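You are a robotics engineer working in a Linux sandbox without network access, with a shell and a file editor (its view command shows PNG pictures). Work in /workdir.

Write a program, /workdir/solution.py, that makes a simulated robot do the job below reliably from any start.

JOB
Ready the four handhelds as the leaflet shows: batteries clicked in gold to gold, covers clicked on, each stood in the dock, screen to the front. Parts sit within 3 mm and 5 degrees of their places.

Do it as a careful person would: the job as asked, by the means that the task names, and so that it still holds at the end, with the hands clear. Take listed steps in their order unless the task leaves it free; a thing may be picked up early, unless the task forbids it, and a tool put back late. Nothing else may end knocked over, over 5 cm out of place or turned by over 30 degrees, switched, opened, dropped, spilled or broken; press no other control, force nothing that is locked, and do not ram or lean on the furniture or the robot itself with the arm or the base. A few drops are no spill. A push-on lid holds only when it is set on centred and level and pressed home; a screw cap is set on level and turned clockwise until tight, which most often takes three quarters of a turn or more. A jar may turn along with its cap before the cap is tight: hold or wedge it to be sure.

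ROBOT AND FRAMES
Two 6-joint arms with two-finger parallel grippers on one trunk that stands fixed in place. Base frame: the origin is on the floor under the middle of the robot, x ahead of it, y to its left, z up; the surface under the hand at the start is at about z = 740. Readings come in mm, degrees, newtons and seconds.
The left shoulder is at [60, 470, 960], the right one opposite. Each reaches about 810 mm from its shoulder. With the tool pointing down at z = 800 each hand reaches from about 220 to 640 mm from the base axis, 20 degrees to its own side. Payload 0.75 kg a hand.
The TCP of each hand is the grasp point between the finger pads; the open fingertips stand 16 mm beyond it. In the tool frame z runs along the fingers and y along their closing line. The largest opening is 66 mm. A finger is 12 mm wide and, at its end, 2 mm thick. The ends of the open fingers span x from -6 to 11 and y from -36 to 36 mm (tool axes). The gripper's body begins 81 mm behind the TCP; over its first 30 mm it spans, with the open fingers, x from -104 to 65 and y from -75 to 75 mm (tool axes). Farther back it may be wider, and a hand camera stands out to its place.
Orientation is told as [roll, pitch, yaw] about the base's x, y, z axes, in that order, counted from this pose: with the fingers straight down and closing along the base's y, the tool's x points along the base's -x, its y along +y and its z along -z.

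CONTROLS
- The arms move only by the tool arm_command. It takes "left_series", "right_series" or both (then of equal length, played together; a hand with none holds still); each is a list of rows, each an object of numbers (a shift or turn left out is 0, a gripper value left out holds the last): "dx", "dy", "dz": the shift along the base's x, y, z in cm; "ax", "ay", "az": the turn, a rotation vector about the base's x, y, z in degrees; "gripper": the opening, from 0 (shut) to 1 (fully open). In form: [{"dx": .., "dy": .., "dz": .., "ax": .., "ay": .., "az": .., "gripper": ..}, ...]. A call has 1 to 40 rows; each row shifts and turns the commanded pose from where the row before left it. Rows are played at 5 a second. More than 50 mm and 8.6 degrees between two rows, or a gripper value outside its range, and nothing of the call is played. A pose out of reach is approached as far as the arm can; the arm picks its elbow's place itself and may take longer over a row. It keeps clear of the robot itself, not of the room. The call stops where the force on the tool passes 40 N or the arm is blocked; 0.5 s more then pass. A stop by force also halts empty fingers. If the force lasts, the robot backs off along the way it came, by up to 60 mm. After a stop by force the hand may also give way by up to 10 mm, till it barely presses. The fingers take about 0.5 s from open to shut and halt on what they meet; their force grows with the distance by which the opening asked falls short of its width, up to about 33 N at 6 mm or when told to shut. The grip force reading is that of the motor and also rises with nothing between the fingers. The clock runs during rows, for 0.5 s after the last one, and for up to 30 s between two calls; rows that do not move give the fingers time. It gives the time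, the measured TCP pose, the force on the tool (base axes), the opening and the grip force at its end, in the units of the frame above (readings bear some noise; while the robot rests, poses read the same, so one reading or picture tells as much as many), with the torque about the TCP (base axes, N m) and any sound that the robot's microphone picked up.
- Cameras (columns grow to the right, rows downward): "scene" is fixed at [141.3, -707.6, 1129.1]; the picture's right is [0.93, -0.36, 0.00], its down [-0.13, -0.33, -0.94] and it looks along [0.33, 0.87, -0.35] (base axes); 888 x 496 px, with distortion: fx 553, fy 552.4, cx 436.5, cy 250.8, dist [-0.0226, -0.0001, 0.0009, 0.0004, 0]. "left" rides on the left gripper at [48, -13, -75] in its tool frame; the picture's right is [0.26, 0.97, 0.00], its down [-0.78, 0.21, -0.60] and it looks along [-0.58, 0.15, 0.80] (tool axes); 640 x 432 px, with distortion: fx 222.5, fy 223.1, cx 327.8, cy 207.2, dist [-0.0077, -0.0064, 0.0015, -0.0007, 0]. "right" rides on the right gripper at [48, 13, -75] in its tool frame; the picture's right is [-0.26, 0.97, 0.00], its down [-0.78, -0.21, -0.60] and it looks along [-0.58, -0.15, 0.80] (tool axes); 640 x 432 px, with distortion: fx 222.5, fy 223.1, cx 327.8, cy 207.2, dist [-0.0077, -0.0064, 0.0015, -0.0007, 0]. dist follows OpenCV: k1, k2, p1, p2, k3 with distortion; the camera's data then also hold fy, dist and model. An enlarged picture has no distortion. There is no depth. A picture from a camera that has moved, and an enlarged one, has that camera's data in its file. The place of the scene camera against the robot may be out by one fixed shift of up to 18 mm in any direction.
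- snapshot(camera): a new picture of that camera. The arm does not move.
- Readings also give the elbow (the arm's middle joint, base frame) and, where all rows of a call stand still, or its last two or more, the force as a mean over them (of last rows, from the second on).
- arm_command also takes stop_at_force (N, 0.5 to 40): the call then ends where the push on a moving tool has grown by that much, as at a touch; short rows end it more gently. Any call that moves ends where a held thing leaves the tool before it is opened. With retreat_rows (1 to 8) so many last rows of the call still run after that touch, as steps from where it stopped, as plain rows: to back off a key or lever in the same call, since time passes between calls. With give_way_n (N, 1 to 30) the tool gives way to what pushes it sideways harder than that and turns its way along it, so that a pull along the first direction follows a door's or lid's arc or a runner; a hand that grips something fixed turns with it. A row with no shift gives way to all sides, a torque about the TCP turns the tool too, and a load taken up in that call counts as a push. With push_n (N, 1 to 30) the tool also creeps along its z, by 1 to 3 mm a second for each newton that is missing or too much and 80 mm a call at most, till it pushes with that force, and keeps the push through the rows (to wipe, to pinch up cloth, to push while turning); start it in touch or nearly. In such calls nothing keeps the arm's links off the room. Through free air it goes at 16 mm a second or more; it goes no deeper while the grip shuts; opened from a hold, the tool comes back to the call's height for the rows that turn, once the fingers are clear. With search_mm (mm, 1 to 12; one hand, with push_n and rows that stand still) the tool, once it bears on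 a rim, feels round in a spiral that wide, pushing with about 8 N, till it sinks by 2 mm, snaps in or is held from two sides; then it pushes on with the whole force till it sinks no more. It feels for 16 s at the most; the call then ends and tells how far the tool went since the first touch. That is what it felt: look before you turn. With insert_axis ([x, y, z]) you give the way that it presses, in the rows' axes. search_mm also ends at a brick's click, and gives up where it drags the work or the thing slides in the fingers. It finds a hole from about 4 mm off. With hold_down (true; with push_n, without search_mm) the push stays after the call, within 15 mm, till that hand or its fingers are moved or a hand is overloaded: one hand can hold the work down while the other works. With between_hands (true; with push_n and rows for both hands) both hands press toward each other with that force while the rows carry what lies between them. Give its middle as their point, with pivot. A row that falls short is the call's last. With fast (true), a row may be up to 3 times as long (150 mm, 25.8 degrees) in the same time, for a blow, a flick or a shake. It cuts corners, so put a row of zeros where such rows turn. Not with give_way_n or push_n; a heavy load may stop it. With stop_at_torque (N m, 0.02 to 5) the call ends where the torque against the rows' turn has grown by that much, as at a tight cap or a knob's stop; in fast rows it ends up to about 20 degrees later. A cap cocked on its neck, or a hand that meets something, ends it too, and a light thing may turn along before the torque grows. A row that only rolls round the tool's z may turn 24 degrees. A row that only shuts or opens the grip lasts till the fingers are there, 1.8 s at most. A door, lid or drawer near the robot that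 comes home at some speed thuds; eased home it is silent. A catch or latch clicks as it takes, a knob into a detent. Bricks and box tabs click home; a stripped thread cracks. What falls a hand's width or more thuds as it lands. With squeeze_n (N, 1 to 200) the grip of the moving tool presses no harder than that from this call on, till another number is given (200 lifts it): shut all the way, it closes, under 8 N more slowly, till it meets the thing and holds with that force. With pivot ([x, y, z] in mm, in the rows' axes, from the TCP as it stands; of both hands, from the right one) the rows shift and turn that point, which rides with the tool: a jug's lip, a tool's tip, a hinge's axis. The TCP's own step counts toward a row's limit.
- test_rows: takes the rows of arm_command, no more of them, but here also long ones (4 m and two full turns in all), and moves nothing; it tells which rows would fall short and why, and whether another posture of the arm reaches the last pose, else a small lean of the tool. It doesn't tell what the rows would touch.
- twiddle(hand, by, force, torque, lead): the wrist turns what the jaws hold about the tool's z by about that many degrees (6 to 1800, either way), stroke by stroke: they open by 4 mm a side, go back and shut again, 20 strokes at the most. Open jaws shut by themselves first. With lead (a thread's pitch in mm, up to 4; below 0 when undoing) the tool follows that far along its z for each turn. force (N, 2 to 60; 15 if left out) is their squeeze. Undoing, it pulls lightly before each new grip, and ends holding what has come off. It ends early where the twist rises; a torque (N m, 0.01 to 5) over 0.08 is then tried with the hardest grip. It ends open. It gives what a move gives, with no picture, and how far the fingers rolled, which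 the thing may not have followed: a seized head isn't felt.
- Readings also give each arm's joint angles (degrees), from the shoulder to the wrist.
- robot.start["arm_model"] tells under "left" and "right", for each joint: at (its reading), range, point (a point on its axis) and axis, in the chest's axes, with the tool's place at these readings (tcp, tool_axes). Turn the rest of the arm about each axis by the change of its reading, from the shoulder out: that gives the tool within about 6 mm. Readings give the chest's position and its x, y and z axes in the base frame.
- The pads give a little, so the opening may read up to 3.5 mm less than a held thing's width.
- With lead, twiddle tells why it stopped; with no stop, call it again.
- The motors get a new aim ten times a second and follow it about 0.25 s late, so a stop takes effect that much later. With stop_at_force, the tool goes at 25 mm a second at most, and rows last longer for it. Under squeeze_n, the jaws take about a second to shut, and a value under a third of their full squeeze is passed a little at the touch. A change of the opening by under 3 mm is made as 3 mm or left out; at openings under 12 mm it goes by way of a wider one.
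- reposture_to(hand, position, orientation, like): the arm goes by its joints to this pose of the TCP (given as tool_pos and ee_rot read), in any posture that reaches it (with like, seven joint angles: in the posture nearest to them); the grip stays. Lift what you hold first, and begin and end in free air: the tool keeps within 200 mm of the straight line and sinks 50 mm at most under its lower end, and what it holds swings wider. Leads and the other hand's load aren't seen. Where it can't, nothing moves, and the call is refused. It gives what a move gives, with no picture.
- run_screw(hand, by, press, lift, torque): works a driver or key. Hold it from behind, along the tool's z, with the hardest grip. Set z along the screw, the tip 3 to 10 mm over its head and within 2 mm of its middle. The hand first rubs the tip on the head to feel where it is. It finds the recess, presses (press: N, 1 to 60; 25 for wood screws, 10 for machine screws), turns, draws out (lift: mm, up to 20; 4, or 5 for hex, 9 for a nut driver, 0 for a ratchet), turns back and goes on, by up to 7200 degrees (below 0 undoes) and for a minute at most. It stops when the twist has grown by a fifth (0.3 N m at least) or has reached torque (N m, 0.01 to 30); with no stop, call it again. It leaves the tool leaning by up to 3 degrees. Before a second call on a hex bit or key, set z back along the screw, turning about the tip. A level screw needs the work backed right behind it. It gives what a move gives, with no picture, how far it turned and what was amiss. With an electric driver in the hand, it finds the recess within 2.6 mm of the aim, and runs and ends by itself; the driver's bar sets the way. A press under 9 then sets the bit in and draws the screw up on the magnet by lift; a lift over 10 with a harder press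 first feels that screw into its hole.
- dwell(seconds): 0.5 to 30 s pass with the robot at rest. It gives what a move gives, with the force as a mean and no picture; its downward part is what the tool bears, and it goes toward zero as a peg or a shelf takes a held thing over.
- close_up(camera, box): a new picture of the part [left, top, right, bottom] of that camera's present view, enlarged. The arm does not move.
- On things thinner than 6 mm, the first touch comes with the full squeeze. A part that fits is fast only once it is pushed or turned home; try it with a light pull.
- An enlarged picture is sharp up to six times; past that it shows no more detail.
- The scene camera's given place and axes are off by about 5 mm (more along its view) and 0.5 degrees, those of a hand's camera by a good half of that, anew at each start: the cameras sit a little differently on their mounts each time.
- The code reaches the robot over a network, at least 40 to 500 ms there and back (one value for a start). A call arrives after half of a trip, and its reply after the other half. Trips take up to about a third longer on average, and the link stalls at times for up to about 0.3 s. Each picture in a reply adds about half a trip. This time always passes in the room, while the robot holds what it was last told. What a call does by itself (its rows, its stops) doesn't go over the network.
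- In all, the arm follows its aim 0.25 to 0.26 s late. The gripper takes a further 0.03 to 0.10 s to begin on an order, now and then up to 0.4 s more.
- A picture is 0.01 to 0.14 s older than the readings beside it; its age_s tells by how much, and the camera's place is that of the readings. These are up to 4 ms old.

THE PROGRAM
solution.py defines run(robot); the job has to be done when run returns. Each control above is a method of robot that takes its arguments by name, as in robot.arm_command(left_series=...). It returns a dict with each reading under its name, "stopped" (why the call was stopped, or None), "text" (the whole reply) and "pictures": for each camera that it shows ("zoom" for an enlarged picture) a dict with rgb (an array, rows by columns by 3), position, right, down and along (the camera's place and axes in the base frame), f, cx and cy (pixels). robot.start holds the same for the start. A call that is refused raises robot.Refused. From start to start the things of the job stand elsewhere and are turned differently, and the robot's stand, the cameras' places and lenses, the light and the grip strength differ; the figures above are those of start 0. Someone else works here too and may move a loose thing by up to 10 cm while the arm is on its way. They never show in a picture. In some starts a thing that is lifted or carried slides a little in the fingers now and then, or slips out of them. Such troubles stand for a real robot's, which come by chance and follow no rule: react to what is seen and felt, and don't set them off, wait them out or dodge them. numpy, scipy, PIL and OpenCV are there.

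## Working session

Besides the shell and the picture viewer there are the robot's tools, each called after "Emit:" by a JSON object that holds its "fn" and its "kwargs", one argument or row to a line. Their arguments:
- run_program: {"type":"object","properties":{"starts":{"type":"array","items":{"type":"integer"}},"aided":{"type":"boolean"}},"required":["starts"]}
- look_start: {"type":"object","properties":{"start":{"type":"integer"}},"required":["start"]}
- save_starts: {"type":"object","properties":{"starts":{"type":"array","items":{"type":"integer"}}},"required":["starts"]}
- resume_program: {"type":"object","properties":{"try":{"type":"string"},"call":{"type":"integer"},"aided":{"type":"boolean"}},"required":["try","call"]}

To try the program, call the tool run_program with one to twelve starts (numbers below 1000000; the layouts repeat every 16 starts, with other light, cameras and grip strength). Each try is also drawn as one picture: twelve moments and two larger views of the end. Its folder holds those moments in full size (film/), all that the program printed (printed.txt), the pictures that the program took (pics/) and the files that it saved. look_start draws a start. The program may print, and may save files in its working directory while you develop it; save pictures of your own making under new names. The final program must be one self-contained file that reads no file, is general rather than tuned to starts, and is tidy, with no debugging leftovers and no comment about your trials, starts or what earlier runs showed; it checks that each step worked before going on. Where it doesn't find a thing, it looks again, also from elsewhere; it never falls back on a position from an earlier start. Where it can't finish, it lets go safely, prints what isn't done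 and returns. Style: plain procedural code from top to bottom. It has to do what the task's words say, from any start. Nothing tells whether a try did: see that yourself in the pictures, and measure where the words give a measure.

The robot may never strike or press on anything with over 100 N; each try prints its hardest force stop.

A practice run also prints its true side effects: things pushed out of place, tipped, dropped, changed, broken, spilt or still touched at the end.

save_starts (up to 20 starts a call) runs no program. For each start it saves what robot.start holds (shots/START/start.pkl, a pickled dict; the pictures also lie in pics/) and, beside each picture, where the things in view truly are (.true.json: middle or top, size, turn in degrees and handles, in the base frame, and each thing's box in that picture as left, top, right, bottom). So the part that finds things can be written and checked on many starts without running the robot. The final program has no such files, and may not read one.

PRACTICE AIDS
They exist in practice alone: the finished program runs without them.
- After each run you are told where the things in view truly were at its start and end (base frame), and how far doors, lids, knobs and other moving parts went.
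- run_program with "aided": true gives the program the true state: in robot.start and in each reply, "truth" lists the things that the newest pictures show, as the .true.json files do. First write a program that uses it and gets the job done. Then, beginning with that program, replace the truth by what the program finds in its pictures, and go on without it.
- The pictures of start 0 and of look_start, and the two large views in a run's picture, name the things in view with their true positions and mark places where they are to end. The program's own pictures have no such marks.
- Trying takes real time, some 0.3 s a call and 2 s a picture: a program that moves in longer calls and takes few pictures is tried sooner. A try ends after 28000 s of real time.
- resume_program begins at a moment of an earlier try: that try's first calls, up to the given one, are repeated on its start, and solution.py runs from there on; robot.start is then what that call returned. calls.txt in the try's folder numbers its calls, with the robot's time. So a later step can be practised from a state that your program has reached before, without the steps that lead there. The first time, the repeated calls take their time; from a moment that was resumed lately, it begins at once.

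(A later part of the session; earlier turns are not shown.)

```bash
cd /workdir; d=$(ls -d runs/* | tail -1); cat $d/printed.txt | cut -c1-900; ls $d/pics | head -30
```

```text
/workdir/runs/003_start1 ['.link', 'solution.py', 'printed.txt', 'pics']
down wall 0.85 1.6 None [344.6, 33.5, 925.8] [1.3, 0.7, -0.3] [-4.0, 7.5, 0.1] [56.9, 37.2, 0.0, 60.0, -0.1, 84.4, 56.6] []
time: 1.6
left_tool_pos: [344.6, 33.5, 925.8]
left_ee_rot: [1.3, 0.7, -0.3]
left_force: [-4.0, 7.5, 0.1]
left_ft_torque: [0.01, 0.09, -0.1]
left_grip_width: 65.9
left_finger_force: 0.1
left_joint angles: [56.9, 37.2, 0.0, 60.0, -0.1, 84.4, 56.6]
left_elbow: [185.0, 278.0, 1163.1]
right_tool_pos: [307.3, -174.7, 1066.4]
right_ee_rot: [-0.6, 0.8, 0.3]
right_force: [1.7, 1.9, 0.7]
right_ft_torque: [-0.03, 0.09, 0.0]
right_grip_width: 65.9
right_finger_force: 0.1
right_joint angles: [50.0, 5.6, 0.0, 81.8, 0.2, 93.5, 49.6]
right_elbow: [116.9, -402.2, 1252.9]
left joints allow a turn about the tool's z of: [230.0, -110.0]
chest position: [0.0, -0.1, 959.9]
chest axes: [[1.0, 0.0, 0.0], [0.0, 1.0, 0.0], [0.0, 0.0, 1.0]]
dict_keys(['stopped', 'text', 'time', 'left_tool_pos', 'left_ee_rot', 'left_force', 'left_ft_torque', 'left_grip_width', 'left_finger_force', 'left_joint angles', 'left_elbow', 'right_tool_pos', 'right_ee_rot', 'right_force', 'right_ft_torque', 'right_grip_width', 'right_finger_force', 'right_joint angles', 'right_elbow', "left joints allow a turn about the tool's z of", 'chest position', 'chest axes', 'truth', 'pictures'])
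dx wall 0.43 2.4 None [344.8, 33.2, 925.5] [1.3, 0.7, -0.2] [-4.4, 7.5, -0.4] [56.9, 37.2, 0.0, 59.9, -0.1, 84.3, 56.7] []
dx wall 0.42 3.2 None [344.8, 33.1, 925.5] [1.3, 0.7, -0.2] [-4.9, 7.1, -0.5] [56.9, 37.3, 0.0, 59.9, -0.1, 84.3, 56.7] []
dx wall 0.48 4.1 None [345.5, 32.1, 925.4] [1.3, 0.7, -0.2] [-5.4, 9.3, -1.4] [56.9, 37.6, 0.0, 59.3, -0.1, 84.6, 56.7] []
dx wall 0.43 5.0 None [345.6, 31.9, 925.2] [1.3, 0.7, -0.2] [-6.1, 10.7, -2.4] [57.0, 37.7, 0.0, 59.2, -0.1, 84.6, 56.7] []
dx wall 0.42 5.8 None [346.1, 30.9, 924.8] [1.3, 0.7, -0.2] [-7.0, 10.9, -2.1] [57.0, 37.9, 0.0, 58.9, -0.1, 84.8, 56.7] []
dx wall 0.76 6.6 None [346.4, 30.4, 924.4] [1.4, 0.7, -0.2] [-7.1, 10.2, -1.2] [57.0, 38.1, 0.0, 58.6, -0.1, 84.8, 56.7] []
dx wall 0.48 7.4 None [346.8, 30.1, 924.2] [1.4, 0.7, -0.2] [-8.5, 10.1, -1.5] [56.9, 38.3, 0.0, 58.4, -0.1, 84.9, 56.7] []
dx wall 0.47 8.2 None [347.2, 29.2, 924.7] [1.4, 0.7, -0.3] [-7.5, 10.2, -1.7] [56.9, 38.5, 0.0, 57.9, -0.1, 85.2, 56.6] []
-dx wall 0.45 9.0 None [347.3, 29.2, 924.8] [1.3, 0.7, -0.3] [-3.6, 4.8, 0.0] [56.9, 38.5, 0.0, 57.9, -0.1, 85.2, 56.6] []
-dx wall 0.47 9.8 None [347.4, 29.2, 924.8] [1.3, 0.7, -0.3] [-1.5, 1.8, -0.4] [56.9, 38.5, 0.0, 57.9, -0.1, 85.2, 56.6] []
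-dx wall 0.47 10.7 None [347.6, 29.0, 924.7] [1.3, 0.7, -0.3] [2.1, -0.7, 1.0] [56.9, 38.5, 0.0, 57.9, -0.1, 85.1, 56.6] []
-dx wall 0.47 11.5 None [347.6, 28.8, 924.6] [1.2, 0.7, -0.3] [1.9, -3.6, 1.8] [56.9, 38.5, 0.0, 57.9, -0.1, 85.0, 56.6] []
-dx wall 0.78 12.3 None [347.3, 29.7, 922.4] [1.4, 0.7, -0.3] [4.8, -6.3, 1.6] [56.9, 38.5, 0.0, 58.3, -0.1, 84.8, 56.6] []
-dx wall 0.45 13.2 None [347.2, 29.8, 922.1] [1.4, 0.8, -0.3] [4.2, -6.0, 1.2] [56.9, 38.5, 0.0, 58.4, -0.1, 84.7, 56.6] []
-dx wall 0.45 14.0 None [346.8, 30.5, 920.5] [1.5, 0.8, -0.2] [5.9, -8.0, 1.5] [56.9, 38.5, 0.0, 58.7, -0.1, 84.6, 56.6] []
-dx wall 0.46 14.8 None [345.4, 31.4, 917.1] [1.8, 1.0, -0.2] [6.0, -10.0, 0.6] [57.0, 38.5, 0.0, 59.4, -0.1, 84.2, 56.8] []
dwell wall 1.03 16.4 None [345.2, 31.5, 917.1] [1.8, 1.0, -0.2] [7.0, -8.4, 0.5] [57.0, 38.4, 0.0, 59.5, -0.1, 84.2, 56.8] []
{'stopped': None, 'text': 'left hand would fall short: row 1 (row 1: the arm is stretched; short by 370.0 mm and 0.0 degrees; no clear posture reaches the last pose from here)', 'left hand would fall short': 'row 1 (row 1: the arm is stretched; short by 370.0 mm and 0.0 degrees; no clear posture reaches the last pose from here)', 'truth': [{'name': 'charging dock', 'centre': [492.0, -13.0, 771.0], 'size': [364.0, 106.0, 63.0], 'yaw': -98.0, 'tilt': 0, 'foot_top_z': [740.0, 803.0]}, {'name': 'handheld', 'centre': [283.0, 168.0, 750.0], 'size': [56.0, 148.0, 20.0], 'yaw': -82.0, 'tilt': 0, 'foot_top_z': [740.0, 760.0]}, {'name': 'handheld', 'centre': [268.0, 69.0, 750.0], 'size': [56.0, 148.0, 20.0], 'yaw': -97.0, 'tilt': 0, 'foot_top_z': [740.0, 760.0]}, {'name': 'handheld', 'centre': [267.0, -26.0, 750.0], 'size': [56.0, 148.0, 20.0], 'yaw': -99.0, 'tilt': 0, 'foot_top_z': [740.0, 760.0]
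{'stopped': None, 'text': 'left hand would fall short: row 1 (row 1: joint 6 at its end (1 is at the shoulder); short by 1.0 mm and 51.0 degrees; another posture of the arm reaches the last pose)', 'left hand would fall short': 'row 1 (row 1: joint 6 at its end (1 is at the shoulder); short by 1.0 mm and 51.0 degrees; another posture of the arm reaches the last pose)', 'truth': [{'name': 'charging dock', 'centre': [492.0, -13.0, 771.0], 'size': [364.0, 106.0, 63.0], 'yaw': -98.0, 'tilt': 0, 'foot_top_z': [740.0, 803.0]}, {'name': 'handheld', 'centre': [283.0, 168.0, 750.0], 'size': [56.0, 148.0, 20.0], 'yaw': -82.0, 'tilt': 0, 'foot_top_z': [740.0, 760.0]}, {'name': 'handheld', 'centre': [268.0, 69.0, 750.0], 'size': [56.0, 148.0, 20.0], 'yaw': -97.0, 'tilt': 0, 'foot_top_z': [740.0, 760.0]}, {'name': 'handheld', 'centre': [267.0, -26.0, 750.0], 'size': [56.0, 148.0, 20.0], 'yaw': -99.0,
repost wall 1.00 18.2 None [377.3, 200.1, 887.9] [1.2, 1.2, -0.1] [6.0, -5.8, -1.4] [40.5, 19.2, 0.0, 97.7, -0.1, 64.8, 40.4] []
time: 18.2
left_tool_pos: [377.3, 200.1, 887.9]
left_ee_rot: [1.2, 1.2, -0.1]
left_force: [6.0, -5.8, -1.4]
left_ft_torque: [0.05, 0.05, 0.12]
left_grip_width: 65.9
left_finger_force: 0.1
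left_joint angles: [40.5, 19.2, 0.0, 97.7, -0.1, 64.8, 40.4]
left_elbow: [178.0, 369.0, 1224.0]
right_tool_pos: [307.0, -174.9, 1066.2]
right_ee_rot: [-0.7, 0.8, 0.3]
right_force: [-0.2, 0.2, 1.4]
right_ft_torque: [0.02, 0.02, 0.0]
right_grip_width: 65.9
right_finger_force: 0.1
right_joint angles: [50.0, 5.6, 0.0, 81.9, 0.2, 93.5, 49.6]
right_elbow: [116.9, -402.2, 1252.9]
chest position: [0.0, -0.1, 959.9]
chest axes: [[1.0, 0.0, 0.0], [0.0, 1.0, 0.0], [0.0, 0.0, 1.0]]
repost wall 0.51 19.1 None [378.0, 202.4, 888.4] [1.3, 1.3, -0.2] [-4.0, 2.2, -3.1] [40.2, 19.2, 0.0, 97.8, -0.1, 64.9, 40.0] []
repost wall 0.88 20.5 None [381.3, 204.5, 892.5] [11.3, -19.3, 29.6] [-4.4, 6.1, 0.3] [49.4, 22.5, 0.0, 94.7, -21.8, 72.2, 89.3] []
1.226564645767212 taken dict_keys(['stopped', 'text', 'taken', 'truth', 'pictures'])
0.9450702667236328 2.89 times; it has an f, cx and cy of its own dict_keys(['stopped', 'text', '2.89 times; it has an f, cx and cy of its own', 'truth', 'pictures'])
000_left.json
000_left.png
000_right.json
000_right.png
000_scene.json
000_scene.png
027_left.json
027_left.png
028_zoom.json
028_zoom.png
```

```bash
mkdir -p /workdir/dev; cd /workdir; cat > dev/k0.py <<'E'
import pickle,numpy as np
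from scipy.spatial.transform import Rotation as Ro
np.set_printoptions(precision=3,suppress=True,linewidth=200)
for s in (0,1,5,9):
  d=pickle.load(open(f'shots/{s}/start.pkl','rb'))
  for h in ('left','right'):
    m=d['arm_model'][h]
    P=np.array(m['point']);A=np.array(m['axis']);q=np.array(m['at'])
    T=np.eye(4); out=[]
    for i in range(7):
        if i==2: continue
        out.append((T[:3,:3]@P[i]+T[:3,3],T[:3,:3]@A[i]))
        R=Ro.from_rotvec(-A[i]/np.linalg.norm(A[i])*np.radians(q[i])).as_matrix()
        E=np.eye(4);E[:3,:3]=R;E[:3,3]=P[i]-R@P[i];T=T@E
    print(s,h,d['chest position'],d['chest axes'])
    if s<2:
      for p,a in out: print('   ',p,a)
    print('  tcp',T[:3,:3]@m['tcp']+T[:3,3],(T[:3,:3]@np.array(m['tool_axes']).T).T.ravel())
    print('  read',d[h+'_tool_pos'],m['tcp'], d[h+'_ee_rot'], Ro.from_matrix(np.array(m['tool_axes']).T@np.diag([-1,1,-1])).as_euler('xyz',degrees=True))
    c=d['pictures'][h]; Rt=np.array(m['tool_axes']).T
    print('  cam',Rt.T@(c['position']-np.array(d[h+'_tool_pos'])),Rt.T@c['right'],Rt.T@c['down'],Rt.T@c['along'],c['f'],c['fy'],c['cx'],c['cy'],c['dist'])
E
python3 dev/k0.py
```

```text
0 left [0.1, -0.1, 959.9] [[1.0, 0.0, 0.0], [0.0, 1.0, 0.0], [0.0, 0.0, 1.0]]
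    [ 60. 470. -48.] [ 0.  0. -1.]
    [ 60. 470.   0.] [0. 1. 0.]
    [119.605 470.039 300.012] [0. 1. 0.]
    [119.657 469.986 500.024] [ 0.  0. -1.]
    [119.589 470.006 599.922] [0. 1. 0.]
    [119.541 470.04  704.745] [-0.  0. -1.]
  tcp [119.448 469.967 799.664] [ 1.    -0.001  0.001  0.001  1.    -0.    -0.001 -0.     1.   ]
  read [342.5, 240.7, 1041.2] [342.3, 240.5, 81.1] [0.8, 0.9, -0.1] [ 0.767  0.92  -0.126]
  cam [ 48.372 -13.705 -74.525] [0.257 0.966 0.001] [-0.776  0.206 -0.596] [-0.576  0.153  0.803] 222.5 223.1 327.8 207.2 [-0.008 -0.006  0.002 -0.001  0.   ]
0 right [0.1, -0.1, 959.9] [[1.0, 0.0, 0.0], [0.0, 1.0, 0.0], [0.0, 0.0, 1.0]]
    [  60.  -470.   -48.1] [0. 0. 1.]
    [  60. -470.    0.] [-0.  1.  0.]
    [ 119.594 -470.002  300.059] [-0.  1.  0.]
    [ 119.644 -470.018  499.957] [-0. -0.  1.]
    [ 119.583 -470.022  600.029] [-0.  1.  0.]
    [ 119.557 -470.04   704.851] [-0. -0.  1.]
  tcp [ 119.554 -470.096  799.772] [ 1.     0.001  0.001 -0.001  1.     0.    -0.001 -0.     1.   ]
  read [281.6, -60.4, 1049.2] [281.8, -60.2, 89.2] [-0.9, 0.7, 0.5] [-0.928  0.683  0.47 ]
  cam [ 48.365  13.49  -74.157] [-0.255  0.967  0.   ] [-0.776 -0.204 -0.596] [-0.577 -0.152  0.803] 222.5 223.1 327.8 207.2 [-0.008 -0.006  0.002 -0.001  0.   ]
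1 left [0.0, -0.1, 959.9] [[1.0, 0.0, 0.0], [0.0, 1.0, 0.0], [0.0, 0.0, 1.0]]
    [ 60. 470. -48.] [ 0.  0. -1.]
    [ 60. 470.   0.] [0. 1. 0.]
    [119.542 469.997 299.953] [0. 1. 0.]
    [119.566 469.987 500.023] [-0. -0. -1.]
    [119.519 470.001 599.953] [ 0.  1. -0.]
    [119.526 469.996 704.686] [ 0.  0. -1.]
  tcp [119.38  469.994 799.714] [ 1.    -0.001  0.001  0.001  1.    -0.    -0.001 -0.     1.   ]
  read [344.3, 78.2, 1024.5] [344.3, 78.2, 64.4] [1.1, 0.8, -0.2] [ 1.145  0.827 -0.207]
  cam [ 48.726 -12.283 -74.563] [0.256 0.967 0.   ] [-0.775  0.206 -0.597] [-0.577  0.153  0.802] 222.5 223.1 327.8 207.2 [-0.008 -0.006  0.002 -0.001  0.   ]
1 right [0.0, -0.1, 959.9] [[1.0, 0.0, 0.0], [0.0, 1.0, 0.0], [0.0, 0.0, 1.0]]
    [  60.  -470.   -48.1] [0. 0. 1.]
    [  60. -470.    0.] [0. 1. 0.]
    [ 119.546 -469.968  300.02 ] [ 0.  1. -0.]
    [ 119.587 -469.984  500.09 ] [0. 0. 1.]
    [ 119.604 -470.056  600.048] [ 0.  1. -0.]
    [ 119.609 -470.006  704.77 ] [ 0. -0.  1.]
  tcp [ 119.611 -469.991  799.79 ] [ 1.     0.001  0.001 -0.001  1.     0.    -0.001 -0.     1.   ]
  read [306.9, -175.1, 1066.6] [306.8, -175.1, 106.5] [-0.7, 0.9, 0.3] [-0.728  0.87   0.327]
  cam [ 47.657  12.524 -74.25 ] [-0.256  0.967  0.   ] [-0.776 -0.205 -0.597] [-0.577 -0.153  0.802] 222.5 223.1 327.8 207.2 [-0.008 -0.006  0.002 -0.001  0.   ]
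5 left [-0.0, 0.0, 959.9] [[1.0, 0.0, 0.0], [0.0, 1.0, 0.0], [0.0, 0.0, 1.0]]
  tcp [119.514 470.031 799.698] [ 1.    -0.001  0.001  0.001  1.    -0.    -0.001  0.     1.   ]
  read [344.6, 77.0, 1008.6] [344.5, 76.9, 48.6] [1.1, 0.8, -0.3] [ 1.084  0.768 -0.328]
  cam [ 48.622 -13.36  -74.919] [ 0.256  0.967 -0.001] [-0.776  0.205 -0.596] [-0.576  0.154  0.803] 222.5 223.1 327.8 207.2 [-0.008 -0.006  0.002 -0.001  0.   ]
5 right [-0.0, 0.0, 959.9] [[1.0, 0.0, 0.0], [0.0, 1.0, 0.0], [0.0, 0.0, 1.0]]
  tcp [ 119.434 -469.992  799.752] [ 1.     0.001  0.001 -0.001  1.     0.    -0.001 -0.     1.   ]
  read [458.8, -303.5, 1000.5] [458.8, -303.4, 40.4] [-0.4, 1.2, 0.3] [-0.413  1.199  0.276]
  cam [ 48.19   13.794 -74.112] [-0.256  0.967 -0.001] [-0.776 -0.206 -0.596] [-0.576 -0.152  0.803] 222.5 223.1 327.8 207.2 [-0.008 -0.006  0.002 -0.001  0.   ]
9 left [0.1, 0.2, 960.1] [[1.0, 0.0, 0.0], [0.0, 1.0, 0.0], [0.0, 0.0, 1.0]]
  tcp [119.565 469.932 799.788] [ 1.    -0.001  0.001  0.001  1.     0.    -0.001 -0.     1.   ]
  read [348.4, 52.3, 959.3] [348.5, 52.2, -0.8] [1.0, 0.8, -0.3] [ 1.032  0.819 -0.314]
  cam [ 48.489 -13.416 -74.665] [ 0.258  0.966 -0.001] [-0.775  0.206 -0.598] [-0.577  0.155  0.802] 222.5 223.1 327.8 207.2 [-0.008 -0.006  0.002 -0.001  0.   ]
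9 right [0.1, 0.2, 960.1] [[1.0, 0.0, 0.0], [0.0, 1.0, 0.0], [0.0, 0.0, 1.0]]
  tcp [ 119.446 -470.008  799.782] [ 1.     0.001  0.001 -0.001  1.    -0.    -0.001 -0.     1.   ]
  read [393.6, -285.0, 1043.5] [393.5, -285.1, 83.5] [-0.6, 1.0, 0.2] [-0.62   1.01   0.189]
  cam [ 48.365  13.153 -74.306] [-0.254  0.967 -0.002] [-0.776 -0.205 -0.597] [-0.578 -0.15   0.802] 222.5 223.1 327.8 207.2 [-0.008 -0.006  0.002 -0.001  0.   ]
```

```bash
cd /workdir; cat > dev/kin.py <<'E'
import numpy as np
from scipy.spatial.transform import Rotation
SIDE={"left":1.0,"right":-1.0}
FLIP=np.diag([-1.0,1.0,-1.0])
UP_X,UP_Z,FORE,HAND=59.55,300.0,300.0,199.8
QLO=np.radians([-175,-104,2,-175,-105,-175]); QHI=np.radians([175,70,178,175,126,175])
def rx(a): c,s=np.cos(a),np.sin(a); return np.array([[1,0,0],[0,c,-s],[0,s,c]])
def ry(a): c,s=np.cos(a),np.sin(a); return np.array([[c,0,s],[0,1,0],[-s,0,c]])
def rz(a): c,s=np.cos(a),np.sin(a); return np.array([[c,-s,0],[s,c,0],[0,0,1]])
def pose(R,p):
    T=np.eye(4); T[:3,:3]=R; T[:3,3]=p; return T
def inv(T): return pose(T[:3,:3].T,-T[:3,:3].T@T[:3,3])
def rotvec(R): return Rotation.from_matrix(R).as_rotvec()
def rot(v): return Rotation.from_rotvec(v).as_matrix()
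def from_rpy(p,rpy): return pose(Rotation.from_euler('xyz',rpy,degrees=True).as_matrix()@FLIP,p)
def to_rpy(T): return Rotation.from_matrix(T[:3,:3]@FLIP).as_euler('xyz',degrees=True)
def shoulder(h): return np.array([60.0,470.0*SIDE[h],960.0])
def chain(h,q):
    s=-SIDE[h]; S=shoulder(h)
    R1=rz(s*q[0]); R2=R1@ry(q[1]); E=S+R2@[UP_X,0,UP_Z]
    R3=R2@ry(q[2]); W=E+R3[:,2]*FORE
    R4=R3@rz(s*q[3]); R5=R4@ry(q[4]); R6=R5@rz(s*q[5])
    T=pose(R6,W+R6[:,2]*HAND)
    return T,np.array([S,S,E,W,W,W]),np.array([[0,0,s],R1[:,1],R1[:,1],s*R3[:,2],R4[:,1],s*R5[:,2]])
def fk(h,q): return chain(h,q)[0]
def jac(h,q):
    T,P,A=chain(h,q); return np.vstack([np.cross(A,T[:3,3]-P).T,A.T])
def wrap(a): return (a+np.pi)%(2*np.pi)-np.pi
def ik(h,T,flip=False):
    s=-SIDE[h]; W=T[:3,3]-HAND*T[:3,2]-shoulder(h)
    a1=np.arctan2(W[1],W[0]); r=np.hypot(W[0],W[1])
    L1=np.hypot(UP_X,UP_Z); b=np.arctan2(UP_X,UP_Z)
    c=(r*r+W[2]**2-L1*L1-FORE*FORE)/(2*L1*FORE)
    if abs(c)>=1: return None
    g=np.arccos(c); q2=np.arctan2(r,W[2])-np.arctan2(FORE*np.sin(g),L1+FORE*np.cos(g))-b; q3=g+b
    M=(rz(a1)@ry(q2+q3)).T@T[:3,:3]
    q5=np.arccos(np.clip(M[2,2],-1,1)); a4=np.arctan2(M[1,2],M[0,2]); a6=np.arctan2(M[2,1],-M[2,0])
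    if flip: q5=-q5; a4=wrap(a4+np.pi); a6=wrap(a6+np.pi)
    return np.array([s*a1,q2,q3,s*a4,q5,s*a6])
def read_T(r,h): return from_rpy(r[h+'_tool_pos'],r[h+'_ee_rot'])
def read_q(r,h): return np.radians(np.delete(r[h+'_joint angles'],2))
def rows_between(Ts):
    out=[]
    for A,B in zip(Ts[:-1],Ts[1:]):
        d=(B[:3,3]-A[:3,3])/10; w=np.degrees(rotvec(B[:3,:3]@A[:3,:3].T))
        out.append(dict(zip(("dx","dy","dz","ax","ay","az"),map(float,np.r_[d,w]))))
    return out
def qpath(h,q0,q1,mm=35,deg=7):
    n=1
    while True:
        Ts=[fk(h,q0+(q1-q0)*k/n) for k in range(n+1)]
        rows=rows_between(Ts)
        if all(np.linalg.norm([r['dx'],r['dy'],r['dz']])*10<mm and np.linalg.norm([r['ax'],r['ay'],r['az']])<deg for r in rows): return rows
        n+=1
E
cat > solution.py <<'E'
import sys,pickle; sys.path.insert(0,'/workdir/dev')
from kin import *
def run(robot):
    log=[]; qc={}; st={'r':robot.start}
    def go(h,T):
        q=ik(h,T)
        if q is None or (q<QLO).any() or (q>QHI).any(): print('unreach',T[:3,3]); return False
        if h not in qc:
            r=robot.reposture_to(hand=h,position=list(T[:3,3]),orientation=list(to_rpy(T)),like=list(np.insert(np.degrees(q),2,0)))
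        else:
            rows=qpath(h,qc[h],q)+[{},{}]
            for i in range(0,len(rows),40): r=robot.arm_command(**{h+'_series':rows[i:i+40]})
        qc[h]=q; st['r']=r
        print(h,r['stopped'],np.round(np.degrees(q),1),np.round(np.degrees(q-read_q(r,h)),2))
        return True
    def snap(h,box=None):
        r=robot.snapshot(camera=h) if box is None else robot.close_up(camera=h,box=box)
        log.append(dict(h=h,qc=qc[h].copy(),r={k:v for k,v in st['r'].items() if k!='truth'},pic=list(r['pictures'].values())[0],truth=r.get('truth')))
    def tool(p,yaw,pitch,roll=0): return pose(rz(np.radians(yaw))@ry(np.radians(pitch))@rx(np.radians(roll))@FLIP,p)
    go('right',tool([330,-400,950],0,0))
    h='left'
    for p,yaw,pitch in [((340,250,950),0,0),((300,168,810),8,0),((300,168,785),8,0),((270,168,785),8,-20),((320,168,850),8,10),((320,100,850),0,0),((285,331,850),0,0),((285,331,780),34,0),((468,310,850),0,0),((468,310,780),-57,0),
                    ((440,130,920),-8,-15),((440,110,860),-8,-15),((440,110,850),-8,-45),((420,40,870),-30,-45),((450,120,860),-60,-45),((420,200,850),-98,-45),((330,250,950),0,0),((330,400,950),0,0)]:
        if go(h,tool(p,yaw,pitch)):
            snap(h); snap(h,[160,20,480,236])
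    h='right'
    for p,yaw,pitch in [((330,-250,950),0,0),((348,-226,850),0,0),((348,-226,780),0,0),((320,-139,800),0,0),((450,-140,860),-8,-20),((430,-200,840),60,-45),((330,-400,950),0,0)]:
        if go(h,tool(p,yaw,pitch)):
            snap(h); snap(h,[160,20,480,236])
    pickle.dump(log,open('log.pkl','wb'))
E
```

```text
(no output)
```

Emit:
{"fn": "run_program", "kwargs": {
  "starts": [1],
  "aided": true
}}

```text
start 1: the program ran to its end; ended at 71 s after 76 calls; force stops 0; side effects: none; picture: runs/004_start1/film.png
truly, at the start (base frame, mm): charging dock middle [492.0, -13.0, 771.0], turned -98.0 degrees; handheld middle [283.0, 168.0, 750.0], turned -82.0 degrees; handheld middle [268.0, 69.0, 750.0], turned -97.0 degrees; handheld middle [267.0, -26.0, 750.0], turned -99.0 degrees; handheld middle [310.0, -139.0, 750.0], turned -91.0 degrees; battery middle [468.0, 310.0, 747.0], turned -147.0 degrees; battery cover middle [229.0, -252.0, 746.0], turned -73.0 degrees; battery middle [244.0, 254.0, 747.0], turned 115.0 degrees; battery cover middle [252.0, -338.0, 746.0], turned -74.0 degrees; battery middle [284.0, 331.0, 747.0], turned 124.0 degrees; battery cover middle [348.0, -226.0, 746.0], turned -89.0 degrees; battery middle [274.0, 429.0, 747.0], turned -49.0 degrees; battery cover middle [487.0, -328.0, 746.0], turned 40.0 degrees; leaflet middle [731.0, 87.0, 873.0], turned -78.0 degrees
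truly, at the end (base frame, mm): charging dock middle [492.0, -13.0, 771.0], turned -98.0 degrees; handheld middle [283.0, 170.0, 750.0], turned -82.0 degrees; handheld middle [268.0, 69.0, 750.0], turned -97.0 degrees; handheld middle [267.0, -26.0, 750.0], turned -99.0 degrees; handheld middle [310.0, -139.0, 750.0], turned -91.0 degrees; battery middle [468.0, 310.0, 747.0], turned -147.0 degrees; battery cover middle [229.0, -252.0, 746.0], turned -73.0 degrees; battery middle [244.0, 254.0, 747.0], turned 115.0 degrees; battery cover middle [252.0, -338.0, 746.0], turned -74.0 degrees; battery middle [284.0, 331.0, 747.0], turned 124.0 degrees; battery cover middle [348.0, -226.0, 746.0], turned -89.0 degrees; battery middle [274.0, 429.0, 747.0], turned -49.0 degrees; battery cover middle [487.0, -328.0, 746.0], turned 40.0 degrees
right None [ 14.5 -10.8 123.6   0.   67.2  14.5] [-0.27 -1.1  -0.04  0.   -0.16 -0.17]
left None [ 38.2   3.1 107.7  -0.   69.2  38.2] [-0.34 -1.41  0.11  0.1  -0.3  -0.14]
left None [ 51.5  22.  111.4  -0.   46.6  59.5] [ 0.53 -0.49  0.05 -0.    0.03  0.43]
left None [ 51.5  25.4 111.9  -0.   42.7  59.5] [ 0.43 -0.1  -0.36 -0.1  -0.05  0.23]
left None [ 65.4  21.9 122.3 -34.9  35.  102.2] [ 0.44 -1.31 -0.06 -0.28  0.28  0.68]
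left None [ 45.3  22.4 101.6   9.   62.3  48.6] [-0.03 -1.15 -0.84  0.04  0.01  0.02]
left None [54.9 27.6 92.1 -0.  60.3 54.9] [ 0.2  -0.34 -1.17 -0.2  -0.09  0.6 ]
left None [ 31.7  -1.5 136.3  -0.   45.1  31.7] [-0.29 -1.07  0.33 -0.1  -0.46 -0.09]
left None [ 31.7  11.6 139.3  -0.   29.1  65.7] [-0.19 -0.12  0.02  0.3  -0.1   0.01]
left None [21.4 25.3 96.  -0.  58.7 21.4] [-0.19 -0.51 -0.86 -0.   -0.03 -0.49]
left None [ 21.4  33.1  98.4  -0.   48.5 -35.6] [-0.19 -0.6   0.34  0.3  -0.35 -0.49]
left None [ 45.3  25.4  82.6 -10.4  60.4  41.6] [ 0.15 -2.01 -0.64 -0.3  -0.27  0.37]
left None [ 47.   32.4  82.9 -11.7  53.5  45.1] [ 0.32 -0.78 -0.29 -0.5  -0.51  0.67]
left None [ 54.8  28.6 104.1 -69.6  33.4 103. ] [ 0.3  -1.66 -0.03 -0.34  0.15  0.42]
left None [ 56.5  28.3  99.8 -62.1  20.9  79.9] [ 0.12 -1.74 -1.04  0.13  0.14 -0.24]
left None [ 35.5  24.  110.   78.2  17.4 -95.5] [-0.22 -1.78  0.11  1.21  0.04 -1.13]
left None [  18.9   26.6  108.    59.4   53.7 -119.8] [-0.19 -0.13 -1.04 -0.07  0.25 -0.17]
left None [ 39.2   1.7 109.4  -0.   68.8  39.2] [ 0.17 -1.08 -0.06 -0.3  -0.26  0.37]
left None [ 14.5 -10.8 123.6  -0.   67.2  14.5] [-0.17 -1.    0.06 -0.2  -0.46 -0.07]
right None [ 39.2   1.7 109.4   0.   68.8  39.2] [ 0.37  0.22 -1.06 -0.2  -0.36  0.57]
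right None [ 40.3  15.9 111.6   0.   52.5  40.3] [ 0.27 -0.13 -0.11 -0.2  -0.26  0.47]
right None [ 40.3  25.1 114.    0.   40.9  40.3] [ 0.17  0.16 -0.27 -0.2  -0.39  0.47]
right None [ 51.9  28.2 102.7   0.   49.1  51.9] [ 0.25  0.19 -1.17 -0.2  -0.12  0.55]
right None [ 46.5  30.4  87.6 -20.7  51.9  65.9] [-0.21 -0.48 -0.93 -0.51  0.04  0.7 ]
right None [  26.3   19.5  124.2   98.    23.4 -124. ] [-0.05 -1.43  0.02  1.37 -0.03 -1.16]
right None [ 14.5 -10.8 123.6   0.   67.2  14.5] [-0.27 -1.1  -0.64  0.    0.04  0.13]
```

```bash
cd /workdir; d=$(ls -d runs/* | tail -1); cat $d/printed.txt | cut -c1-300; cat > dev/mont.py <<'E'
import sys,glob,cv2,numpy as np
def mont(ims,out,cols=3,scale=1.0,labels=None):
    w=max(i.shape[1] for i in ims);h=max(i.shape[0] for i in ims)
    rows=(len(ims)+cols-1)//cols
    M=np.zeros((rows*h,cols*w,3),np.uint8)
    for k,i in enumerate(ims):
        y,x=(k//cols)*h,(k%cols)*w
        M[y:y+i.shape[0],x:x+i.shape[1]]=i
        if labels: cv2.putText(M,str(labels[k]),(x+4,y+20),0,0.65,(0,0,255),2)
    if scale!=1: M=cv2.resize(M,None,fx=scale,fy=scale,interpolation=cv2.INTER_AREA)
    cv2.imwrite(out,M)
if __name__=='__main__':
    fs=sys.argv[4:]
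    mont([cv2.imread(f) for f in fs],sys.argv[1],int(sys.argv[2]),float(sys.argv[3]),[f.split('/')[-1][:-4] for f in fs])
E
python3 dev/mont.py /tmp/m.png 4 0.7 $(ls $d/pics/*left.png $d/pics/*right.png| tail -n +2 | grep -v 000_ | head -24)
```

```text
right None [ 14.5 -10.8 123.6   0.   67.2  14.5] [-0.27 -1.1  -0.04  0.   -0.16 -0.17]
left None [ 38.2   3.1 107.7  -0.   69.2  38.2] [-0.34 -1.41  0.11  0.1  -0.3  -0.14]
left None [ 51.5  22.  111.4  -0.   46.6  59.5] [ 0.53 -0.49  0.05 -0.    0.03  0.43]
left None [ 51.5  25.4 111.9  -0.   42.7  59.5] [ 0.43 -0.1  -0.36 -0.1  -0.05  0.23]
left None [ 65.4  21.9 122.3 -34.9  35.  102.2] [ 0.44 -1.31 -0.06 -0.28  0.28  0.68]
left None [ 45.3  22.4 101.6   9.   62.3  48.6] [-0.03 -1.15 -0.84  0.04  0.01  0.02]
left None [54.9 27.6 92.1 -0.  60.3 54.9] [ 0.2  -0.34 -1.17 -0.2  -0.09  0.6 ]
left None [ 31.7  -1.5 136.3  -0.   45.1  31.7] [-0.29 -1.07  0.33 -0.1  -0.46 -0.09]
left None [ 31.7  11.6 139.3  -0.   29.1  65.7] [-0.19 -0.12  0.02  0.3  -0.1   0.01]
left None [21.4 25.3 96.  -0.  58.7 21.4] [-0.19 -0.51 -0.86 -0.   -0.03 -0.49]
left None [ 21.4  33.1  98.4  -0.   48.5 -35.6] [-0.19 -0.6   0.34  0.3  -0.35 -0.49]
left None [ 45.3  25.4  82.6 -10.4  60.4  41.6] [ 0.15 -2.01 -0.64 -0.3  -0.27  0.37]
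left None [ 47.   32.4  82.9 -11.7  53.5  45.1] [ 0.32 -0.78 -0.29 -0.5  -0.51  0.67]
left None [ 54.8  28.6 104.1 -69.6  33.4 103. ] [ 0.3  -1.66 -0.03 -0.34  0.15  0.42]
left None [ 56.5  28.3  99.8 -62.1  20.9  79.9] [ 0.12 -1.74 -1.04  0.13  0.14 -0.24]
left None [ 35.5  24.  110.   78.2  17.4 -95.5] [-0.22 -1.78  0.11  1.21  0.04 -1.13]
left None [  18.9   26.6  108.    59.4   53.7 -119.8] [-0.19 -0.13 -1.04 -0.07  0.25 -0.17]
left None [ 39.2   1.7 109.4  -0.   68.8  39.2] [ 0.17 -1.08 -0.06 -0.3  -0.26  0.37]
left None [ 14.5 -10.8 123.6  -0.   67.2  14.5] [-0.17 -1.    0.06 -0.2  -0.46 -0.07]
right None [ 39.2   1.7 109.4   0.   68.8  39.2] [ 0.37  0.22 -1.06 -0.2  -0.36  0.57]
right None [ 40.3  15.9 111.6   0.   52.5  40.3] [ 0.27 -0.13 -0.11 -0.2  -0.26  0.47]
right None [ 40.3  25.1 114.    0.   40.9  40.3] [ 0.17  0.16 -0.27 -0.2  -0.39  0.47]
right None [ 51.9  28.2 102.7   0.   49.1  51.9] [ 0.25  0.19 -1.17 -0.2  -0.12  0.55]
right None [ 46.5  30.4  87.6 -20.7  51.9  65.9] [-0.21 -0.48 -0.93 -0.51  0.04  0.7 ]
right None [  26.3   19.5  124.2   98.    23.4 -124. ] [-0.05 -1.43  0.02  1.37 -0.03 -1.16]
right None [ 14.5 -10.8 123.6   0.   67.2  14.5] [-0.27 -1.1  -0.64  0.    0.04  0.13]
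```

View /tmp/m.png

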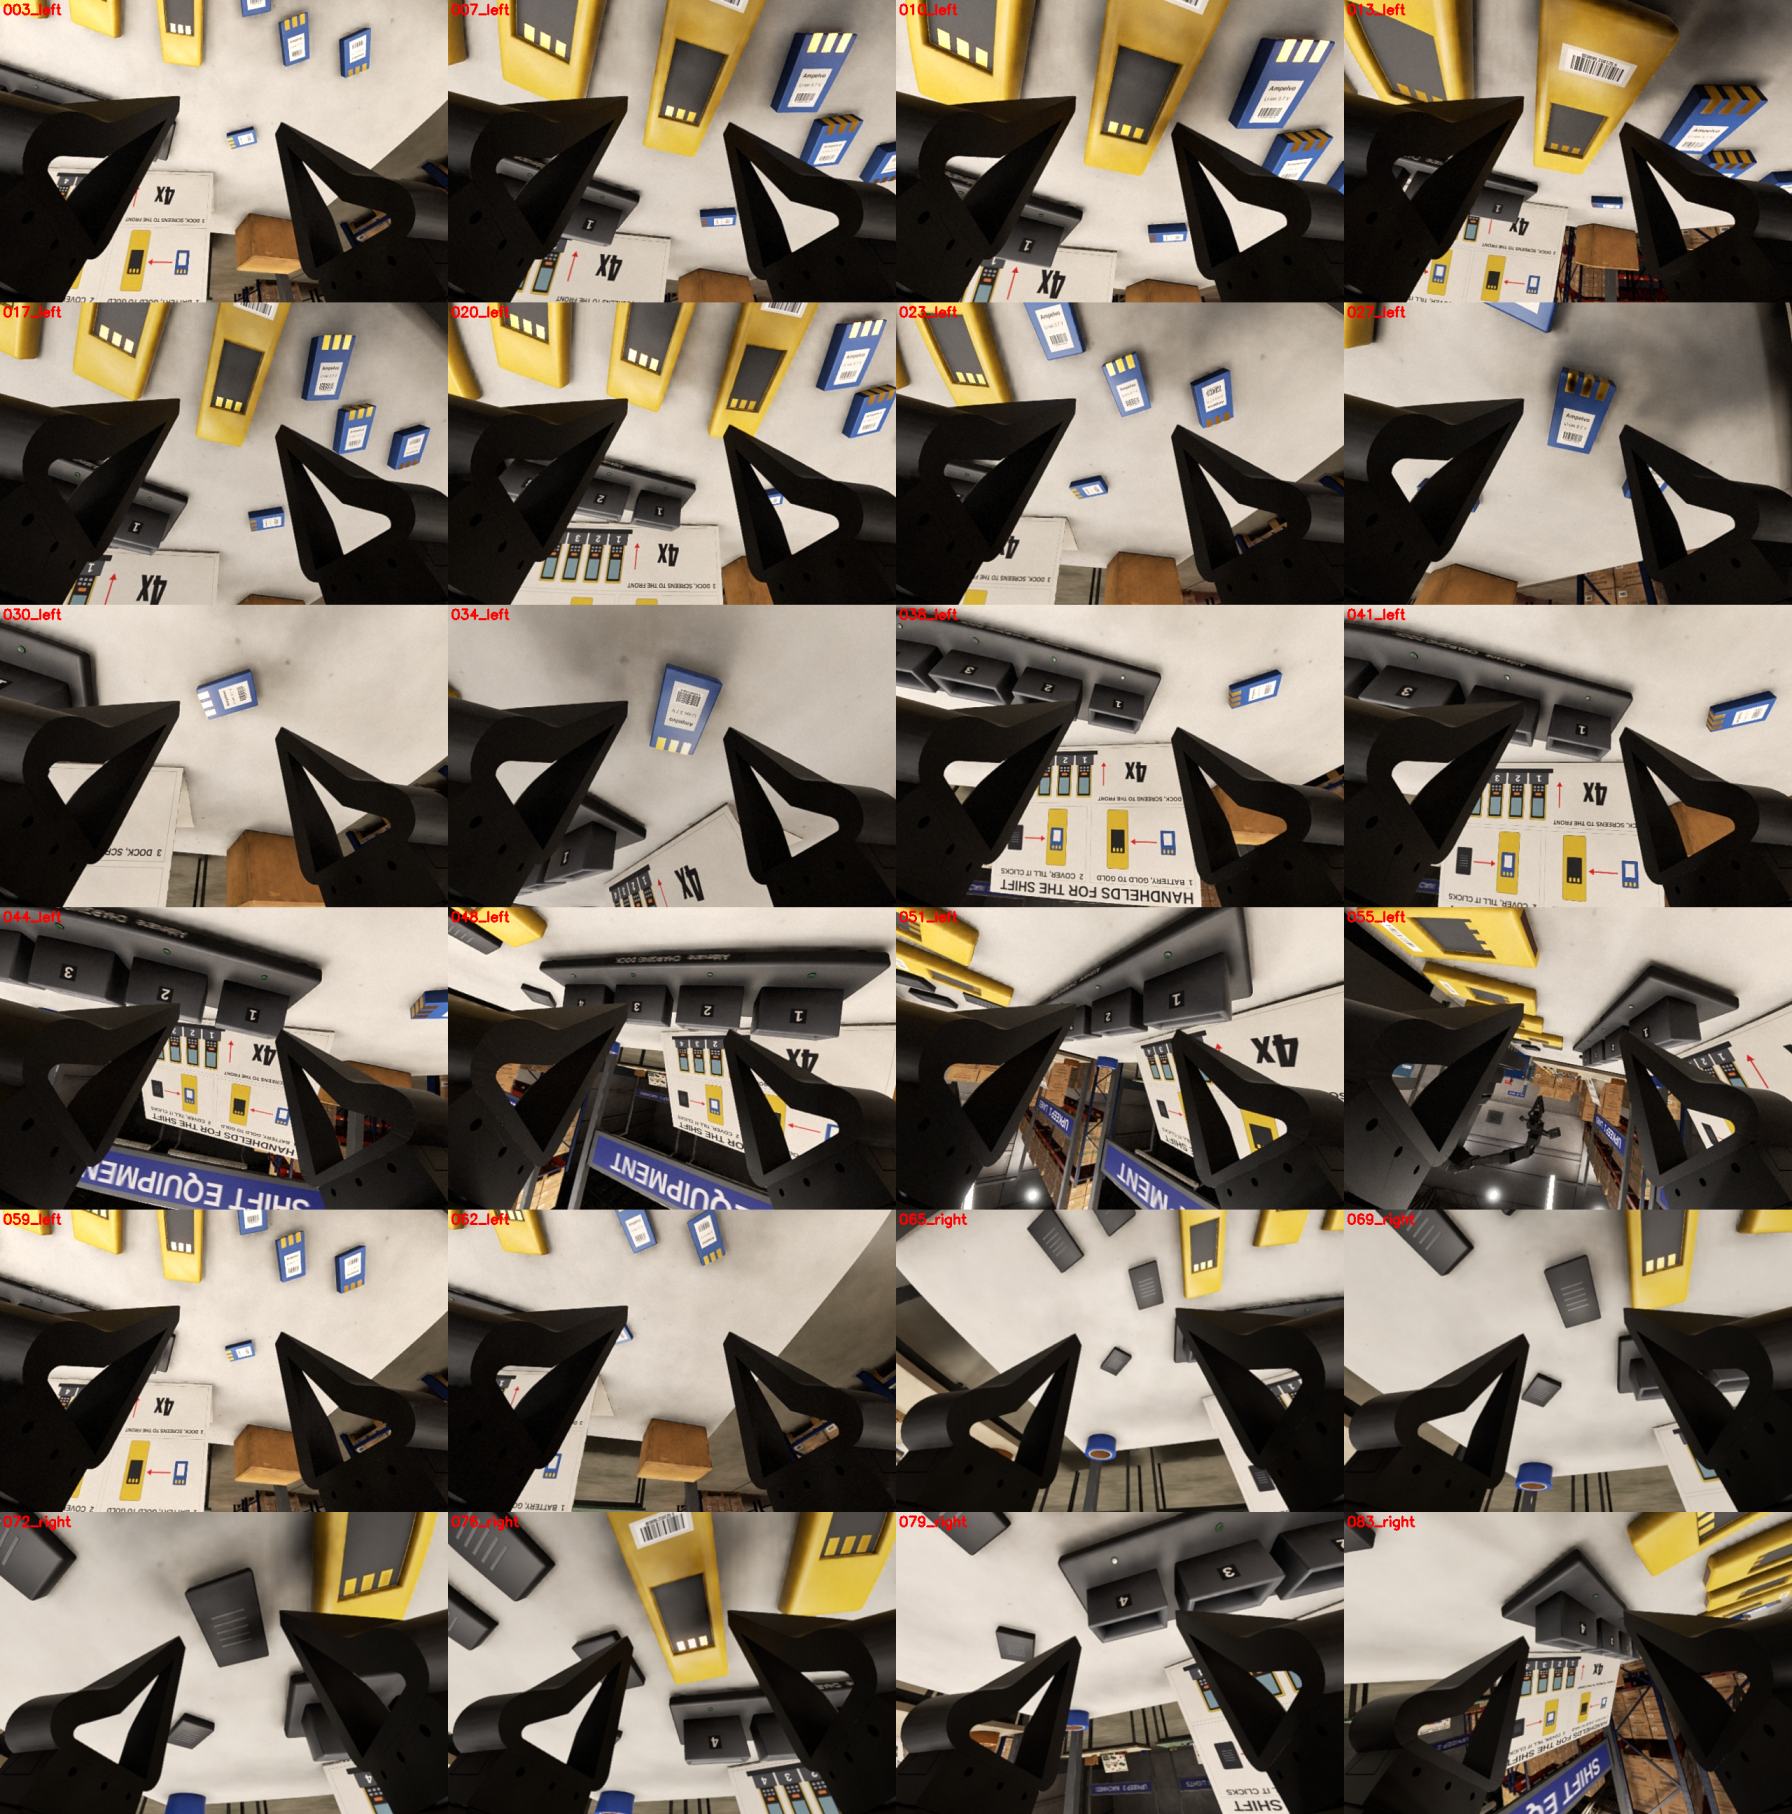

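```bash
cd /workdir; d=runs/004_start1; python3 dev/mont.py /tmp/m.png 3 1 $d/pics/{008,014,028,035,039,042,045,056,073,077,080,084}_zoom.png
```

```text
(no output)
```

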